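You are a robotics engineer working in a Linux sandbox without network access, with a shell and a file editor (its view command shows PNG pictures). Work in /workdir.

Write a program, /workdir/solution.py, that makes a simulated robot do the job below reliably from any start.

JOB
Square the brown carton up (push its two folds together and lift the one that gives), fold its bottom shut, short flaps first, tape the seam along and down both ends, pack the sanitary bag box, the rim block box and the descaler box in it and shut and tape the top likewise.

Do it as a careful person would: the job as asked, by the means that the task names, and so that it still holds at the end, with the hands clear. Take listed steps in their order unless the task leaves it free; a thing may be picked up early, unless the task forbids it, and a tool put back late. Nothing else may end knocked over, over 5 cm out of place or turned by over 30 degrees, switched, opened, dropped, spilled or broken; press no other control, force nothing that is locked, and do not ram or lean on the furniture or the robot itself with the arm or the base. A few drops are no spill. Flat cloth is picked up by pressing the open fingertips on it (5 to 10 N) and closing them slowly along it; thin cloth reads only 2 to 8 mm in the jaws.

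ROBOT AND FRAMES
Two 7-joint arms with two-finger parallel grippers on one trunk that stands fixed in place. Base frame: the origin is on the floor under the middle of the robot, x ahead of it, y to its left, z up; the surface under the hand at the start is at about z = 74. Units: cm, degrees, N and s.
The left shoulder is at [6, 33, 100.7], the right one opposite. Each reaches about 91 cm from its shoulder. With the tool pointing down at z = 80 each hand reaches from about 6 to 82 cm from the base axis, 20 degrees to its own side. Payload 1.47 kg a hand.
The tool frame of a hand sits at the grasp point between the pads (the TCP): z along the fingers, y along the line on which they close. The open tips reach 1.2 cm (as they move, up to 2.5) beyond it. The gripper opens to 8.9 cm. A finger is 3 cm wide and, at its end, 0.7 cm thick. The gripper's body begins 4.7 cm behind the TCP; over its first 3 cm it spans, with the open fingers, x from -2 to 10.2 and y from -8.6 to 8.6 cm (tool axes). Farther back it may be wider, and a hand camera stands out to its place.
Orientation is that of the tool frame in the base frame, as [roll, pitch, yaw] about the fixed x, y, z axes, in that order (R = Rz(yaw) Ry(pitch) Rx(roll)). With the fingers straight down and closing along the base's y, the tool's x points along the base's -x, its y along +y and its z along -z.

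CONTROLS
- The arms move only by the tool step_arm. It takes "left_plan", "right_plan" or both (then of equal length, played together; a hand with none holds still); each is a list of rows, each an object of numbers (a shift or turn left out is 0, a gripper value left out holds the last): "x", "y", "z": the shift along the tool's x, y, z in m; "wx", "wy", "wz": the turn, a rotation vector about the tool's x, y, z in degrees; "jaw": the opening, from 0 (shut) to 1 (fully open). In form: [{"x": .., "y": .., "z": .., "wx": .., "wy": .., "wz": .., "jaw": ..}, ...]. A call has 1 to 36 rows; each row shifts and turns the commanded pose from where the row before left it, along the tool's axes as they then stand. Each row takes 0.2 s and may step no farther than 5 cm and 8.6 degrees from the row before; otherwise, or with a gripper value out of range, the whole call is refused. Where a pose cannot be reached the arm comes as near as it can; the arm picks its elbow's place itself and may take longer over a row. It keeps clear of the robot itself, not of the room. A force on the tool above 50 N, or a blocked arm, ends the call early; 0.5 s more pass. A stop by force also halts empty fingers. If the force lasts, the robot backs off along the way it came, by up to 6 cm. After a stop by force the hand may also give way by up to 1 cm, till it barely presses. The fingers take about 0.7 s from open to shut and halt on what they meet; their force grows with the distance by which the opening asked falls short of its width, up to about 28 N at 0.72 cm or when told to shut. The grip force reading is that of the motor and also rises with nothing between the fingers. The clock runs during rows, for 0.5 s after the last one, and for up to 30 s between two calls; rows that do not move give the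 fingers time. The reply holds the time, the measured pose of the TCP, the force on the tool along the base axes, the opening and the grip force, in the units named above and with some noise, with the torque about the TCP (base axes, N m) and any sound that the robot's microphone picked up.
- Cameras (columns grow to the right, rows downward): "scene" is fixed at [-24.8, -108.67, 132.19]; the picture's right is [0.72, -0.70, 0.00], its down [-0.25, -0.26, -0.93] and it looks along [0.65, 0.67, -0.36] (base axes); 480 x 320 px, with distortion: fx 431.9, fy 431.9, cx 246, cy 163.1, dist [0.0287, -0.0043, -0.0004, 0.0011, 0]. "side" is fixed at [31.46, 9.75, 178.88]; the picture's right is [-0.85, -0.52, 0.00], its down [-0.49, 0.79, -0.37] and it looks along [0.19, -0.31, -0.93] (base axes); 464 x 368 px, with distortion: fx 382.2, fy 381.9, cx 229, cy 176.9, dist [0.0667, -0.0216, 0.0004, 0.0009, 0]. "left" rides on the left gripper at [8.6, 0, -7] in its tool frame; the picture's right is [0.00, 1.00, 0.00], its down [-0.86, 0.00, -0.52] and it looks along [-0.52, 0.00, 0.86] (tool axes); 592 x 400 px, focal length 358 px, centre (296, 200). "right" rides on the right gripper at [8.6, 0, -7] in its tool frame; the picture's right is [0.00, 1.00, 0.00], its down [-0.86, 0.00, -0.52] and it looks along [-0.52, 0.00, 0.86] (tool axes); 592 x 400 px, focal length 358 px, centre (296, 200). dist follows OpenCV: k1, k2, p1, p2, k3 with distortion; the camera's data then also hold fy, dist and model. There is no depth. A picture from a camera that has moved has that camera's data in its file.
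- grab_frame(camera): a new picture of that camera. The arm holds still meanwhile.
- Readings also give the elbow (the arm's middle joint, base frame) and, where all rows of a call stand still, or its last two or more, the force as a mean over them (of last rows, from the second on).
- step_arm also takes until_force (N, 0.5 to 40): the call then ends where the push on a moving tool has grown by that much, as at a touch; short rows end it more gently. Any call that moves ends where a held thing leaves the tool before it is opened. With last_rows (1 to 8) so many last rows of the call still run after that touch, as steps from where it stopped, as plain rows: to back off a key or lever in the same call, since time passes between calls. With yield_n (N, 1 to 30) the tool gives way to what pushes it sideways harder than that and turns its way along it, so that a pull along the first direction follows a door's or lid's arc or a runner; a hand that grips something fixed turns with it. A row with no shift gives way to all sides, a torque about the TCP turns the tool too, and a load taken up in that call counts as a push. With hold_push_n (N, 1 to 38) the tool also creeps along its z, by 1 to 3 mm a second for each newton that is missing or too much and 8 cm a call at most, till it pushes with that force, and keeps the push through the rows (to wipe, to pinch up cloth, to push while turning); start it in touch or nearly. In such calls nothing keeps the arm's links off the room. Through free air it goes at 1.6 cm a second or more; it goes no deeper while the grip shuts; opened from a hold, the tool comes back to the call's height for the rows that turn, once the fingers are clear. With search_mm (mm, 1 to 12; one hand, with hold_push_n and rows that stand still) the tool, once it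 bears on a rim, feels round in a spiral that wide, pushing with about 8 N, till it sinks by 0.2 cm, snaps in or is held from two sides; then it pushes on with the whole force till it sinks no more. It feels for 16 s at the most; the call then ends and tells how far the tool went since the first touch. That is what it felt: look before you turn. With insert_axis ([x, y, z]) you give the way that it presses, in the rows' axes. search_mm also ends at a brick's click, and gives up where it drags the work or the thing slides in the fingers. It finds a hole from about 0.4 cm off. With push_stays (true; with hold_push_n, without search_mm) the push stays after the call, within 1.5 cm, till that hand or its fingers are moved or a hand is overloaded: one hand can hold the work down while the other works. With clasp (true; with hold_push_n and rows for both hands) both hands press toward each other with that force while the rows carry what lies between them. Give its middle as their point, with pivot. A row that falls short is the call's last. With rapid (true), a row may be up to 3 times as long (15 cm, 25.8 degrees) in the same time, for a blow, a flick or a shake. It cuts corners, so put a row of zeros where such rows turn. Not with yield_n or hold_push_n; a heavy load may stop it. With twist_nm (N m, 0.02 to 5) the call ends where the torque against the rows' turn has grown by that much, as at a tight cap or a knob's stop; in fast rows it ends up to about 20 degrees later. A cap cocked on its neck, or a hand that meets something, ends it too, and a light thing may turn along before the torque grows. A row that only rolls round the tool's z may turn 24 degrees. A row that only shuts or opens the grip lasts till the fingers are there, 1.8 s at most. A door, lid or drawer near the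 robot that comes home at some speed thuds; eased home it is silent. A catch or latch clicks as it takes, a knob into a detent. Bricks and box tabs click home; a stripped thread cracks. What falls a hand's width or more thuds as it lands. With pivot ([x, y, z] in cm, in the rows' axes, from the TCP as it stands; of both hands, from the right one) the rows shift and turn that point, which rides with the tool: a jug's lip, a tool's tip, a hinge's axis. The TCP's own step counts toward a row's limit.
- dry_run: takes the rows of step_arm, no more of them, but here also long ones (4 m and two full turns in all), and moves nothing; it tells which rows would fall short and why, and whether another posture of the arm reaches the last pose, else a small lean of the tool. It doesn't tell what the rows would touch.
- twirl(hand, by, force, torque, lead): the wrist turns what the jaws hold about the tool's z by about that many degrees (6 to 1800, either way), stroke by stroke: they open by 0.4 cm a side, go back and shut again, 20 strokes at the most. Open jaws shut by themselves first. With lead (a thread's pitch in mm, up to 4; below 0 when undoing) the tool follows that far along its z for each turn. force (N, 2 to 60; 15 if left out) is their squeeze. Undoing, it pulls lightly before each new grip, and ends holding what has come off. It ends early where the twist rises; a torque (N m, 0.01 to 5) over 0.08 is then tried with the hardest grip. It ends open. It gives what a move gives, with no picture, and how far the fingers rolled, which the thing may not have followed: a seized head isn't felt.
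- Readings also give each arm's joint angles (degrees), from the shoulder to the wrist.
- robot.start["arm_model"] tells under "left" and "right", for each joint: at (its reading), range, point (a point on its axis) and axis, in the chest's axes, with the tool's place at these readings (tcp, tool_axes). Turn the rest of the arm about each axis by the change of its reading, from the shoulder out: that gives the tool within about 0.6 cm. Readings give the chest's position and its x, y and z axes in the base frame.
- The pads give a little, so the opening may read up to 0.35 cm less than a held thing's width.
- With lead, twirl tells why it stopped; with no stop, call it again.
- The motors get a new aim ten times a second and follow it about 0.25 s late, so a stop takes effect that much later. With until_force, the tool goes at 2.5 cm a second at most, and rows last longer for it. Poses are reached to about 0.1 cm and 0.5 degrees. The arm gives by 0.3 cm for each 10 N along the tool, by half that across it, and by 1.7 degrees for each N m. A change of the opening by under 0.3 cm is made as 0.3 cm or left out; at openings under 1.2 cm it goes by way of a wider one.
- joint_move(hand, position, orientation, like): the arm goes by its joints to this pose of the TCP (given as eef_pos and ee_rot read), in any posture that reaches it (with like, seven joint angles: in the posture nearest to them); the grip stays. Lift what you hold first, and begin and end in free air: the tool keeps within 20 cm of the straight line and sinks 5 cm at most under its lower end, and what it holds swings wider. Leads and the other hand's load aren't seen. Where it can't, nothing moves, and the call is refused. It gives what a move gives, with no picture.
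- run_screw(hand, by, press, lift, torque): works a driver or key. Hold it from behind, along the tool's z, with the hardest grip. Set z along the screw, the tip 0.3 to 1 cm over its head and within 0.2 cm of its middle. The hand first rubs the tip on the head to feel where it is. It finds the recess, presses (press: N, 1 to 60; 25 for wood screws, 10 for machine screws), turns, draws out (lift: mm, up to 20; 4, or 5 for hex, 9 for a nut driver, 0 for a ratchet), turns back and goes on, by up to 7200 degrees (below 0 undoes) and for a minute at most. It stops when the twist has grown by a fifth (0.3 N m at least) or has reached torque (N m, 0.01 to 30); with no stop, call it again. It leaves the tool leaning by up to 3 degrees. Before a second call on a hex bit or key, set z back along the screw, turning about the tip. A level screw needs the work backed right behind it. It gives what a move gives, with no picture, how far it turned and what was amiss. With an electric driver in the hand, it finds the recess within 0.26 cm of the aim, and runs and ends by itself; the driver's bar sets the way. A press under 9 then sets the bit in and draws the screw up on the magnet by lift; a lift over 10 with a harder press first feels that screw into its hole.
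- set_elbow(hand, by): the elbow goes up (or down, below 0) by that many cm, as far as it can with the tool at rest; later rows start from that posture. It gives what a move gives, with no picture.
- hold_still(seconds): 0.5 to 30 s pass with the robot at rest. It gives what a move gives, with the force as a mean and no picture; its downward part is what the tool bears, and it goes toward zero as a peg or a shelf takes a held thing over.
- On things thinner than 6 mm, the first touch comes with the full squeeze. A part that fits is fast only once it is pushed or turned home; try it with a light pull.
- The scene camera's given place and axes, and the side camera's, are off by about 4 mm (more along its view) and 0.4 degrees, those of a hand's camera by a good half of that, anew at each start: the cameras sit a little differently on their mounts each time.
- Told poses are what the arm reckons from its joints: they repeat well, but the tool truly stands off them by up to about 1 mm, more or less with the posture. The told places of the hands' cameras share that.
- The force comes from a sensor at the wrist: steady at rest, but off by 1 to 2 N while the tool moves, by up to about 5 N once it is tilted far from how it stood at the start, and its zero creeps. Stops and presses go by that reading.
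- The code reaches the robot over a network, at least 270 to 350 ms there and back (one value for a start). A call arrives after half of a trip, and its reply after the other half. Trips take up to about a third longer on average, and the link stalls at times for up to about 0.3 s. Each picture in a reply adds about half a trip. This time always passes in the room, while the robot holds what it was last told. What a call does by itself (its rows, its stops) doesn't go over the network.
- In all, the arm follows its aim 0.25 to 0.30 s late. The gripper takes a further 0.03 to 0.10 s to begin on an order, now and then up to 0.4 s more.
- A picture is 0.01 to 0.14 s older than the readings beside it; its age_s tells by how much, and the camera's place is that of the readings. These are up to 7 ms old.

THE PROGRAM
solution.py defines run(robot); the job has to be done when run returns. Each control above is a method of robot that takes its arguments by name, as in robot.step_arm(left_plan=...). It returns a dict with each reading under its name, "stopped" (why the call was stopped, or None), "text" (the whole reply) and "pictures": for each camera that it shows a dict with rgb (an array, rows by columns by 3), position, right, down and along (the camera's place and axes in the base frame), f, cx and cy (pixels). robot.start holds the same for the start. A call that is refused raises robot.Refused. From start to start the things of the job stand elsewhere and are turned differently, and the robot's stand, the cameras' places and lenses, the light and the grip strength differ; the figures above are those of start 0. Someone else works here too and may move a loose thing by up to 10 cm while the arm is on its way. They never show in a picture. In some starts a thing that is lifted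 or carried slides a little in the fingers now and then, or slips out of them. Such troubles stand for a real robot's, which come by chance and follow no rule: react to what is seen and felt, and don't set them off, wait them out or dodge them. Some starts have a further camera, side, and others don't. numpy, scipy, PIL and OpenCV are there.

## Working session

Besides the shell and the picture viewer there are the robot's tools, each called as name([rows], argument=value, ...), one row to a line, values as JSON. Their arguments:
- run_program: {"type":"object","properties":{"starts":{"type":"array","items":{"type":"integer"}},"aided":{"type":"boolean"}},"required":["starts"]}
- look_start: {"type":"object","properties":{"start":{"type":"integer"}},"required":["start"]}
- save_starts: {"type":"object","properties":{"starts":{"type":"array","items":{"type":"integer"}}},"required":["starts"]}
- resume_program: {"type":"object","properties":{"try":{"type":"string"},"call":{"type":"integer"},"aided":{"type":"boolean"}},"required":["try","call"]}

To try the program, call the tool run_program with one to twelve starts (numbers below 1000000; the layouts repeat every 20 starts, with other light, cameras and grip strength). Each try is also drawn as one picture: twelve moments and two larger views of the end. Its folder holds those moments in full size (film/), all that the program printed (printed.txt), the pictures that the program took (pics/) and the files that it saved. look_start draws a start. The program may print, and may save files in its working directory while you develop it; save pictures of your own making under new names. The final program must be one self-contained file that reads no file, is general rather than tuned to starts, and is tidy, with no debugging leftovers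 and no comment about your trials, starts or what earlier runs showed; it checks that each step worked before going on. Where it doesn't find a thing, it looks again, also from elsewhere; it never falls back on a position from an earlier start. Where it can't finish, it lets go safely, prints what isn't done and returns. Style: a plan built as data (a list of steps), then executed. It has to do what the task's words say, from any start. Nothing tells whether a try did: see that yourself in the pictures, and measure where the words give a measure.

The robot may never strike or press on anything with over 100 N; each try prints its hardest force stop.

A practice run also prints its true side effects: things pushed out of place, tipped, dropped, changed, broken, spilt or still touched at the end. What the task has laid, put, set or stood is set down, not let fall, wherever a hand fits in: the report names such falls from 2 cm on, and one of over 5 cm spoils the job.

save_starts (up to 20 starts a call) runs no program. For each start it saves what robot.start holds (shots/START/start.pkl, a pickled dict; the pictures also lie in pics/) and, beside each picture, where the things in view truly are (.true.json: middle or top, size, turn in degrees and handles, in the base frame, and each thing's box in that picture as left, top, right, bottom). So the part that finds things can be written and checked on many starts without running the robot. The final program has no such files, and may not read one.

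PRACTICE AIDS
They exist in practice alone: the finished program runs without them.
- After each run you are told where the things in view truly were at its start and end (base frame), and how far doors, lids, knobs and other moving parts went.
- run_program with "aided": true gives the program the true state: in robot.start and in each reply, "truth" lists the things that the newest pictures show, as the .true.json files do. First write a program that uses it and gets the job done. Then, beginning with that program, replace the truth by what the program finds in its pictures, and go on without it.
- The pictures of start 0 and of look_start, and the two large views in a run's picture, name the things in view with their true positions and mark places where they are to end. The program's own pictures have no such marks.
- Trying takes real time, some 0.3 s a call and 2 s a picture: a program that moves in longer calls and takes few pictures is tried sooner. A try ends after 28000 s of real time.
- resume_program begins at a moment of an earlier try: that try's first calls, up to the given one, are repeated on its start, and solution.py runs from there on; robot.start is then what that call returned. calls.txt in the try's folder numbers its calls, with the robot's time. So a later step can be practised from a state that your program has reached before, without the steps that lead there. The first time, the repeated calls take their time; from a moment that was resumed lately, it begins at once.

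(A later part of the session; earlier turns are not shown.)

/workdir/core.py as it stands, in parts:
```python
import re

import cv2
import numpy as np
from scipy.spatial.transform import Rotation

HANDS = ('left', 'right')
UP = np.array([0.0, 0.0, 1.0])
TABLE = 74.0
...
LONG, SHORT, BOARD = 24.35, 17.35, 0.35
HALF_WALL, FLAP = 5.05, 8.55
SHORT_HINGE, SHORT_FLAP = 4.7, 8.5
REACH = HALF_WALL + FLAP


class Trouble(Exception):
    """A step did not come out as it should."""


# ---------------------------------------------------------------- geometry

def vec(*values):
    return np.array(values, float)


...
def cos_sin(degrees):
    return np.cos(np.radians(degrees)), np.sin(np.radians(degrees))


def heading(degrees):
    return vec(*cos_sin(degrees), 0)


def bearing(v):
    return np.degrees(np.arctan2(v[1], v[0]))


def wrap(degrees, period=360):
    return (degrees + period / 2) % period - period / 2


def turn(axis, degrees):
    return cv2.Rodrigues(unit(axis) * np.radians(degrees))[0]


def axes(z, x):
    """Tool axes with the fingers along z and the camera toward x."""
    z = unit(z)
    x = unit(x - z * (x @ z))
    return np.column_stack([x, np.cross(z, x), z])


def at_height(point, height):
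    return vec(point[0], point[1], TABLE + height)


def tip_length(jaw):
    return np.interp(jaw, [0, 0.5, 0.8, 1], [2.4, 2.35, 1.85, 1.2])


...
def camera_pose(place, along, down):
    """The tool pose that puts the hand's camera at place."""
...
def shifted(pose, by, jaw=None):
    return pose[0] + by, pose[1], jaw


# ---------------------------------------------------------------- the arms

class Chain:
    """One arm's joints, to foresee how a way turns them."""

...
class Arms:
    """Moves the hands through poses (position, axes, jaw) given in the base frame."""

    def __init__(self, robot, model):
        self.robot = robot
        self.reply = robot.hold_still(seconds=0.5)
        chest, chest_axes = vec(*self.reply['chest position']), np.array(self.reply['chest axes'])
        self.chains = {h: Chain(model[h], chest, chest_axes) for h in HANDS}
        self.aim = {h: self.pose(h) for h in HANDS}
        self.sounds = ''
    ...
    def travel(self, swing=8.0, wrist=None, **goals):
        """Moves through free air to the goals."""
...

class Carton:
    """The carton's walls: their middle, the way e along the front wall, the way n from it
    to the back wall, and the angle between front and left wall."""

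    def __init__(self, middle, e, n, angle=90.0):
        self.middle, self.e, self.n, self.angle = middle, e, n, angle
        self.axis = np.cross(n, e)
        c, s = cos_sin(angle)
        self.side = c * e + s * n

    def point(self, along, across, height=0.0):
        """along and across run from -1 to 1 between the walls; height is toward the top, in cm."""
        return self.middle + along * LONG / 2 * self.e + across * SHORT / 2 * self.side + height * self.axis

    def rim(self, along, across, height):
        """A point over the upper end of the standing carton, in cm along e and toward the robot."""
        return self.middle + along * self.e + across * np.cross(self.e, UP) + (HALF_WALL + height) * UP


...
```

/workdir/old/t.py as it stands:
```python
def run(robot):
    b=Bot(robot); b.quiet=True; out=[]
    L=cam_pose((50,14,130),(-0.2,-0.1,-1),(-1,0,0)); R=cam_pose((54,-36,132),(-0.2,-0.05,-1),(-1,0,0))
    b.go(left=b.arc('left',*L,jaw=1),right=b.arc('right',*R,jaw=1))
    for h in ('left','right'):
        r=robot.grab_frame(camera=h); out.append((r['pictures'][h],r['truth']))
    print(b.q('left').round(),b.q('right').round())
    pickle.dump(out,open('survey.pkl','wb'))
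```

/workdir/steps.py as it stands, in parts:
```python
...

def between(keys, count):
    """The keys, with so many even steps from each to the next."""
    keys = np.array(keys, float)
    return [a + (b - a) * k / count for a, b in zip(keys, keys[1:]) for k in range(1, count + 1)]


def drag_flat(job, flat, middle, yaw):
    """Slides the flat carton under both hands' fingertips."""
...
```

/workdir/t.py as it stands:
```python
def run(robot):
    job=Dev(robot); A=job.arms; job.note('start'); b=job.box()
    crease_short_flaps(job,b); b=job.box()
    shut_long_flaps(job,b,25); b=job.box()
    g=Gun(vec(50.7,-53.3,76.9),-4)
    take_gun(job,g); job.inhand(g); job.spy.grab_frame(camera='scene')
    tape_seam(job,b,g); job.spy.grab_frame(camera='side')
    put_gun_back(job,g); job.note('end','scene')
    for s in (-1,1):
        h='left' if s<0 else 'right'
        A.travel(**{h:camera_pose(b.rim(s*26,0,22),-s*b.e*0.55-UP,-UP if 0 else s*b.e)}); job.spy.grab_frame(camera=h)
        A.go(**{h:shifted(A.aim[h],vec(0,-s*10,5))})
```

View /workdir/v/a.png

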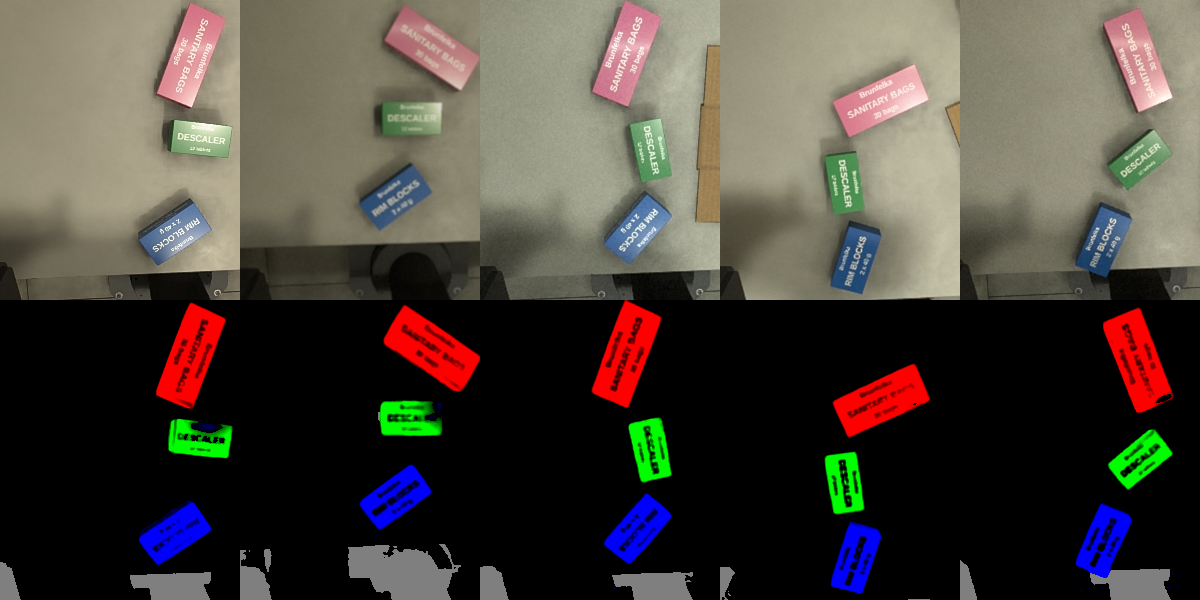

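```bash
cd /workdir && mkdir -p old/c4 && cp core.py steps.py dev.py t.py vis.py things.py old/c4/ && python3 - <<'E'
s=open('core.py').read()
s=s[:s.index('class Carton:')].rstrip()+'\n'
s=s.replace('''import re

import cv2
import numpy as np
from scipy.spatial.transform import Rotation
''','''"""Squares a flat carton up, shuts and tapes its bottom, packs three boxes in it, and shuts and tapes its top."""
import copy
import re
from collections import Counter, namedtuple

import cv2
import numpy as np
from scipy.optimize import least_squares
from scipy.spatial.transform import Rotation
''')
s=s.replace('''HALF_WALL, FLAP = 5.05, 8.55
SHORT_HINGE, SHORT_FLAP = 4.7, 8.5
REACH = HALF_WALL + FLAP
''','''HALF_WALL, FLAP = 5.05, 8.55
REACH = HALF_WALL + FLAP
FLOOR = 2 * BOARD

# The heading of the seam at which both arms reach all of it.
SEAM_YAW = 240

# Each box's colour and size, and where along the seam it is set down in the carton and then pushed to.
GOODS = {'sanitary bag box': ('pink', (13.0, 5.5, 2.8), -2.0, -7.5),
         'rim block box': ('blue', (10.0, 5.2, 4.0), 2.5, 7.5),
         'descaler box': ('green', (8.5, 4.6, 4.6), 0.0, 0.0)}
''')
s=s.replace('''def tip_length(jaw):''','''def between(keys, count):
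    """The keys, with so many even steps from each to the next."""
    keys = np.array(keys, float)
    return [a + (b - a) * k / count for a, b in zip(keys, keys[1:]) for k in range(1, count + 1)]


def tip_length(jaw):''')
s=s.replace('''    return pose[0] + by, pose[1], jaw
''','''    return pose[0] + by, pose[1], jaw


def both(poses):
    """Splits a list of (left pose, right pose) into the two hands' ways."""
    return dict(zip(HANDS, map(list, zip(*poses))))
''')
open('core.py','w').write(s)
E
cat > things.py <<'E'


# ---------------------------------------------------------------- the things

CORNERS = np.array([(x, y, z) for x in (0, 1) for y in (0, 1) for z in (0, 1)], float)
CIRCLE = np.array([heading(a) for a in range(0, 360, 12)])


def block(low, high):
    return vec(*low) + CORNERS * (vec(*high) - vec(*low))


def cylinder(top, radius, depth):
    return np.vstack([top + radius * CIRCLE, top + radius * CIRCLE - depth * UP])


# The tape gun's axes run from its handle to its roller, to its left, and up as it lies.
ROLLER, HUB, GUN_HEIGHT = vec(14.15, -5.05, 0), vec(3.7, 0.7, 2.8), 2.9
HANDLE = block((-15.15, -2.65, -1.45), (-2.35, -0.95, 1.45))
GUN = {'red': [HANDLE, cylinder(HUB, 3.6, 0)], 'gun': [HANDLE, cylinder(HUB, 5.1, 4.8)]}
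GUN_GRASP = vec(-5.2, -1.8, 0.3), axes(turn((0, 1, 0), -44) @ -UP, vec(1, 0, 0))
FLAT_SIZE = vec(41.5, 27.2, 1.2)


class Solid:
    """A rigid thing: its shape (convex bodies by colour, in its own axes) at some place."""

    def __init__(self, shape, middle, frame, size=None):
        self.shape, self.middle, self.frame, self.size = shape, middle, frame, size
        self.e, self.yaw = frame[:, 0], bearing(frame[:, 0])

    @classmethod
    def box(cls, colour, size, foot, yaw):
        size = vec(*size)
        return cls({colour: [block(-size / 2, size / 2)]}, foot + size[2] / 2 * UP, turn(UP, yaw), size)

    def point(self, local):
        return self.middle + local @ self.frame.T

    def bodies(self):
        return {colour: [self.point(body) for body in bodies] for colour, bodies in self.shape.items()}

    def placed(self, middle, frame):
        return Solid(self.shape, middle, frame, self.size)

    def hand_at(self, grasp, jaw=None):
        """The hand's pose for a grasp that is given in the thing's own axes."""
        return self.point(grasp[0]), self.frame @ grasp[1], jaw

    def grasp_of(self, pose):
        return (pose[0] - self.middle) @ self.frame, self.frame.T @ pose[1]

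    def refit(self, views, loose=1.0):
        """The thing as the views show it, slid and turned on its foot."""
        return fit(views, lambda x, y, a: self.placed(self.middle + vec(x, y, 0), turn(UP, a) @ self.frame),
                   (0, 0, 0), loose * vec(1.5, 1.5, 8))


def flat_carton(x, y, yaw):
    """The carton while it lies flat; e runs from its left fold to its right one."""
    return Solid.box('brown', FLAT_SIZE, vec(x, y, TABLE), yaw)


class Carton:
    """The opened carton, 'lying' on its front wall, 'standing' on its open top flaps or 'upright' on its shut
    bottom. e runs along the front wall, angle is that between it and the left wall, and flaps tells how far
    the near, right, far and left flap of the upper end are folded in."""

    def __init__(self, stance, x, y, yaw, angle=90.0, flaps=(0, 0, 0, 0)):
        self.stance, self.yaw, self.angle, self.flaps = stance, yaw, angle, vec(*flaps)
        c, s = cos_sin(angle)
        height = {'lying': (BOARD + SHORT * s) / 2, 'standing': REACH, 'upright': HALF_WALL + BOARD / 2}[stance]
        self.middle, self.e, self.near = vec(x, y, TABLE + height), heading(yaw), heading(yaw - 90)
        self.n, self.up = (UP, self.near) if stance == 'lying' else (-self.near, UP)
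        self.side = c * self.e + s * self.n

    def point(self, along, across, height=0.0):
        """along and across run from -1 to 1 between the walls; height is toward the upper end, in cm."""
        return self.middle + along * LONG / 2 * self.e + across * SHORT / 2 * self.side + height * self.up

    def rim(self, along, across, height):
        """A point over the upper end of the walls, in cm along e and toward the robot."""
        return self.middle + along * self.e + across * self.near + (HALF_WALL + height) * UP

    def bodies(self):
        corners = np.array([self.point(1.014 * a, 1.02 * b) for a, b in ((-1, -1), (1, -1), (1, 1), (-1, 1), (-1, -1))])
        c, s = cos_sin(self.angle)
        slant = s * self.e - c * self.n
        foot = -(HALF_WALL + BOARD / 2 if self.stance == 'upright' else REACH) * self.up
        bodies = [corners + foot] if self.stance == 'upright' else []
        for i, out in enumerate((-self.n, slant, self.n, -slant)):
            c, s = cos_sin(self.flaps[i])
            hinge = corners[i:i + 2] + (HALF_WALL - BOARD * (i % 2)) * self.up
            edge = 0.985 * hinge + 0.015 * hinge[::-1] + FLAP * (c * self.up - s * out)
            bodies += [np.vstack([hinge, corners[i:i + 2] + foot]), np.vstack([hinge, edge])]
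        return {'brown': bodies}

    def folded(self, *flaps):
        return Carton(self.stance, *self.middle[:2], self.yaw, self.angle, flaps)

    def refit(self, views, loose=1.0):
        """The carton as the views show it."""
        spread = loose * vec(1.5, 1.5, 4, 8, *[3 if self.stance == 'lying' else 8] * 4)
        return fit(views, lambda x, y, yaw, angle, *flaps: Carton(self.stance, x, y, yaw, angle, flaps),
                   (*self.middle[:2], self.yaw, self.angle, *self.flaps), spread)
E
cat > vis.py <<'E'


# ---------------------------------------------------------------- seeing

# Each colour's range of hue, and the tint from which on it counts where it is pale and where it is deep.
COLOURS = {'brown': (25, 73, 0.14, 0.18), 'tape': (45, 73, 0.52, 0.52), 'red': (-8, 30, 0.2, 0.5),
           'gun': (-8, 73, 0.42, 0.45), 'pink': (-70, -8, 0.11, 0.4), 'green': (120, 200, 0.12, 0.4),
           'blue': (200, 262, 0.2, 0.4)}

# The fingers, the gripper with its camera, and the wrist, in the tool's axes.
HAND_SHAPE = [block((-2, -5, -4), (2, 5, 2.6)), block((-6, -8, -12), (11.5, 8, -3)), block((-6, -6, -30), (6, 6, -12))]


def table_grey(rgb):
    """The colour that a camera gives to the grey table."""
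    pixels = rgb.reshape(-1, 3) + 1.0
    high, low = pixels.max(1), pixels.min(1)
    grey = pixels[(low > 0.7 * high) & (low > 70) & (high < 250)]
    return np.median(grey / grey.mean(1, keepdims=True), 0)


class View:
    """A hand camera's picture, with each pixel's hue and tint against the table's grey."""

    def __init__(self, picture, grey):
        self.place, self.focus = vec(*picture['position']), picture['f']
        self.frame = np.array([picture['right'], picture['down'], picture['along']], float)
        self.centre = vec(picture['cx'] - 0.5, picture['cy'] - 0.5)
        red, green, blue = cv2.split(cv2.GaussianBlur(picture['rgb'] / grey, (0, 0), 0.8) + 3)
        warm, yellow = np.log(red / green), np.log(green / blue)
        self.hue, self.tint = wrap(np.degrees(np.arctan2(yellow, warm)) - 100) + 100, np.hypot(warm, yellow)
        self.known = (np.maximum(np.maximum(red, green), blue) > 45).astype(np.uint8)
        self.maps = {}
        self.rgb = picture['rgb']  #D

    def remounted(self, error):
        """The view from a camera that sits off by error: cm along and degrees about its axes."""
        view = copy.copy(self)
        view.place = self.place + error[:3] @ self.frame
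        view.frame = cv2.Rodrigues(np.radians(error[3:]))[0] @ self.frame
        return view

    def project(self, points):
        local = (points - self.place) @ self.frame.T
        return self.centre + self.focus * local[..., :2] / np.maximum(local[..., 2:], 1.0)

    def ground(self, pixels, height):
        """Where the rays through the pixels meet the level of that height over the table."""
        rays = np.c_[(pixels - self.centre) / self.focus, np.ones(len(pixels))] @ self.frame
        return self.place + rays * (TABLE + height - self.place[2]) / rays[:, 2:]

    def holds(self, point, margin):
        column, row = self.project(point)
        return margin < column < self.known.shape[1] - margin and margin < row < self.known.shape[0] - margin

    def outline(self, bodies):
        """The pixels that convex bodies, each given by its corners, cover."""
        mask = np.zeros_like(self.known)
        for corners in bodies:
            cv2.fillConvexPoly(mask, cv2.convexHull((self.project(corners) * 16).astype(np.int32)), 1, shift=4)
        return mask

    def hide(self, bodies):
        ahead = [body for body in bodies if ((body - self.place) @ self.frame[2]).max() > 1]
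        self.known[self.outline(ahead) > 0] = 0

    def evidence(self, colour):
        """From 1 where a pixel has the colour to -1 where it has not; 0 where it tells nothing."""
        if colour not in self.maps:
            first, last, pale, deep = COLOURS[colour]
            tint = self.tint * ((self.hue > first) & (self.hue < last))
            edge = np.clip(0.5 * cv2.dilate(tint, np.ones((7, 7))), pale, deep)
            self.maps[colour] = (np.clip(2 * (tint / edge - 1), -1, 1) * self.known).astype(np.float32)
        return self.maps[colour]

    def patch(self, colour, height):
        """The colour's largest patch, as points at that height over the table."""
        mask = cv2.morphologyEx((self.evidence(colour) > 0).astype(np.uint8), cv2.MORPH_CLOSE, np.ones((5, 5)))
        count, labels, stats, _ = cv2.connectedComponentsWithStats(cv2.erode(mask, np.ones((3, 3))))
        if count < 2 or stats[1:, 4].max() < 150:
            return np.zeros((0, 3))
        return self.ground(np.argwhere(labels == 1 + stats[1:, 4].argmax())[:, ::-1], height)


def support(views, thing):
    """How much the views speak for the thing being as it is given."""
    return sum(cv2.sumElems(cv2.copyTo(view.evidence(colour), view.outline(bodies)))[0]
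               for colour, bodies in thing.bodies().items() for view in views)


def agreement(views, thing):
    """The share of the thing's outline that is filled with its colour, less what spills out around it."""
    area = miss = 0
    for colour, bodies in thing.bodies().items():
        for view in views:
            inside, evidence = view.outline(bodies), view.evidence(colour)
            around = cv2.dilate(inside, np.ones((21, 21))) > inside
            filled = cv2.morphologyEx(evidence, cv2.MORPH_CLOSE, np.ones((9, 9)))
            area += np.count_nonzero(inside & view.known)
            miss += np.count_nonzero(filled[inside > 0] < 0) + np.count_nonzero(evidence[around] > 0)
    return 1 - miss / area if area > 300 else 0.0


def fit(views, make, guess, spread):
    """The thing make(*values) that the views support best, sought around a guess."""
    guess, spread = vec(*guess), vec(*spread)
    random, mean, scatter = np.random.default_rng(0), np.zeros(len(guess)), np.eye(len(guess))
    for _ in range(12 + 5 * len(guess)):
        tries = random.multivariate_normal(mean, scatter, 32)
        scores = [support(views, make(*guess + spread * t)) - 10 * t @ t for t in tries]
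        best = tries[np.argsort(scores)[-8:]]
        scatter = 0.6 * scatter + 0.4 * (best - mean).T @ (best - mean) / len(best)
        mean = best.mean(0)
    thing = make(*guess + spread * mean)
    thing.agreement = agreement(views, thing)
    return thing


def best_of(things):
    return max(things, key=lambda thing: thing.agreement, default=None)


def largest_patch(views, colour, height):
    """The middle and the long axis's heading of the colour's largest patch, or None."""
    points = max((view.patch(colour, height) for view in views), key=len)
    if not len(points):
        return None
    middle = points.mean(0)
    return middle, bearing(np.linalg.eigh(np.cov((points - middle)[:, :2].T))[1][:, 1])


def spot_good(views, name, floor=0.0):
    """One of the goods, on whichever of its long faces it lies, or None."""
    colour, (length, width, height) = GOODS[name][:2]
    patch = largest_patch(views, colour, floor + height / 2)
    if not patch:
        return None
    wide, tall = (Solid.box(colour, size, at_height(patch[0], floor), patch[1]).refit(views, 1.5)
                  for size in ((length, width, height), (length, height, width)))
    good = tall if tall.agreement > wide.agreement + 0.04 else wide
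    return good if good.agreement > 0.6 else None


def spot_gun(views):
    """The tape gun as it lies on the table, or None."""
    patch = largest_patch(views, 'red', 2 * GUN_HEIGHT)
    if not patch:
        return None
    guns = []
    for yaw in (0, 45, -45, 90, -90):
        for part in (HUB, HANDLE.mean(0)):
            frame = turn(UP, yaw)
            guns.append(Solid(GUN, at_height(patch[0] - frame @ part, GUN_HEIGHT), frame).refit(views, 1.5))
            if guns[-1].agreement > 0.85:
                return guns[-1]
    gun = best_of(guns)
    return gun if gun.agreement > 0.7 else None


def spot_carton(views, expected, stances):
    """The carton as it is expected, else wherever it is in one of the stances; or None."""
    found = [expected.refit(views)] if expected else []
    patch = largest_patch(views, 'brown', 4)
    if patch and not (found and found[0].agreement > 0.9):
        x, y = patch[0][:2]
        flaps = getattr(expected, 'flaps', (0, 0, 0, 0))
        for stance in stances:
            for yaw in (240, 270, 300):
                guess = (flat_carton(x, y, yaw) if stance == 'flat' else
                         Carton(stance, x, y, yaw, 50) if stance == 'lying' else Carton(stance, x, y, yaw, 80, flaps))
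                found.append(guess.refit(views, 2.5).refit(views))
    carton = best_of(found)
    return carton if carton and carton.agreement > 0.8 else None


class Eyes:
    """The two hand cameras."""

    def __init__(self, robot, arms):
        self.robot, self.arms = robot, arms
        self.grey, self.error = {}, {h: np.zeros(6) for h in HANDS}

    def look(self, hand):
        picture = self.robot.grab_frame(camera=hand)['pictures'][hand]
        if hand not in self.grey:
            self.grey[hand] = table_grey(picture['rgb'])
        view = View(picture, self.grey[hand]).remounted(self.error[hand])
        other = HANDS[hand == 'left']
        place, frame, _ = self.arms.pose(other)
        parts = [place + part @ frame.T for part in HAND_SHAPE]
        elbow = vec(*self.arms.reply[other + '_elbow']) + block((-6, -6, -6), (6, 6, 6))
        view.hide(parts + [np.vstack([parts[-1][::2], elbow])])
        return view

    def look_from(self, **poses):
        self.arms.travel(**{h: shifted(pose, 0, 1) for h, pose in poses.items()})
        return [self.look(h) for h in poses]

    def look_at(self, point, hands=HANDS, attempt=0):
        """Views of a place from high up on either side; each further attempt looks from elsewhere."""
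        ahead, aside, height = ((2, 22, 56), (-6, 14, 60), (8, 28, 50))[attempt]
        point = vec(np.clip(point[0], 36, 52), np.clip(point[1], -34, -4), TABLE + 10)
        places = {h: at_height(point + vec(ahead, aside if h == 'left' else -aside, 0), height) for h in hands}
        return self.look_from(**{h: camera_pose(place, point - place, vec(-1, 0, 0)) for h, place in places.items()})

    def calibrate(self, hand, views, things):
        """Finds how the camera sits off from how the same things appear in views with the hand turned."""
        marks = [HUB if thing.shape is GUN else thing.size * UP / 2 for thing in things]
        sightings = []
        for view in views:
            for i, thing in enumerate(things):
                seen = thing.refit([view], 0.5)
                if seen.agreement > 0.75 and view.holds(seen.point(marks[i]), 35):
                    sightings.append((view, i, view.project(seen.point(marks[i]))))

        def misses(values):
            points = [t.point(m) + vec(*d, 0) for t, m, d in zip(things, marks, values[6:].reshape(-1, 2))]
            pixels = [(view.remounted(values[:6]).project(points[i]) - pixel) / 0.7 for view, i, pixel in sightings]
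            return np.concatenate([values[:6] / 0.25, values[6:] / 10, *pixels])

        error = least_squares(misses, np.zeros(6 + 2 * len(things)), loss='soft_l1').x[:6]
        print('cal', hand, len(sightings), error.round(2), np.abs(misses(least_squares(misses, np.zeros(6 + 2 * len(things)), loss='soft_l1').x)[6:]).max().round(1))  #D
        if np.abs(error).max() < 1:
            self.error[hand] = self.error[hand] + error
            return [view.remounted(error) for view in views]
        return views

    def in_hand(self, hand, thing, grasp):
        """How a thing, taken with that grasp, sits in the fingers now; None if it is not there."""
        view = self.look(hand)
        pose = place, tool, _ = self.arms.pose(hand)
        frame = tool @ grasp[1].T

        def make(x, y, z, pitch):
            swung = turn(tool[:, 1], pitch) @ frame
            return thing.placed(place + tool @ vec(x, y, z) - swung @ grasp[0], swung)

        held = fit([view], make, (0, 0, 0, 0), (0.7, 0.15, 0.7, 4))
        self.held = held  #D
        return held.grasp_of(pose) if held.agreement > 0.7 else None
E
```

```text
(no output)
```

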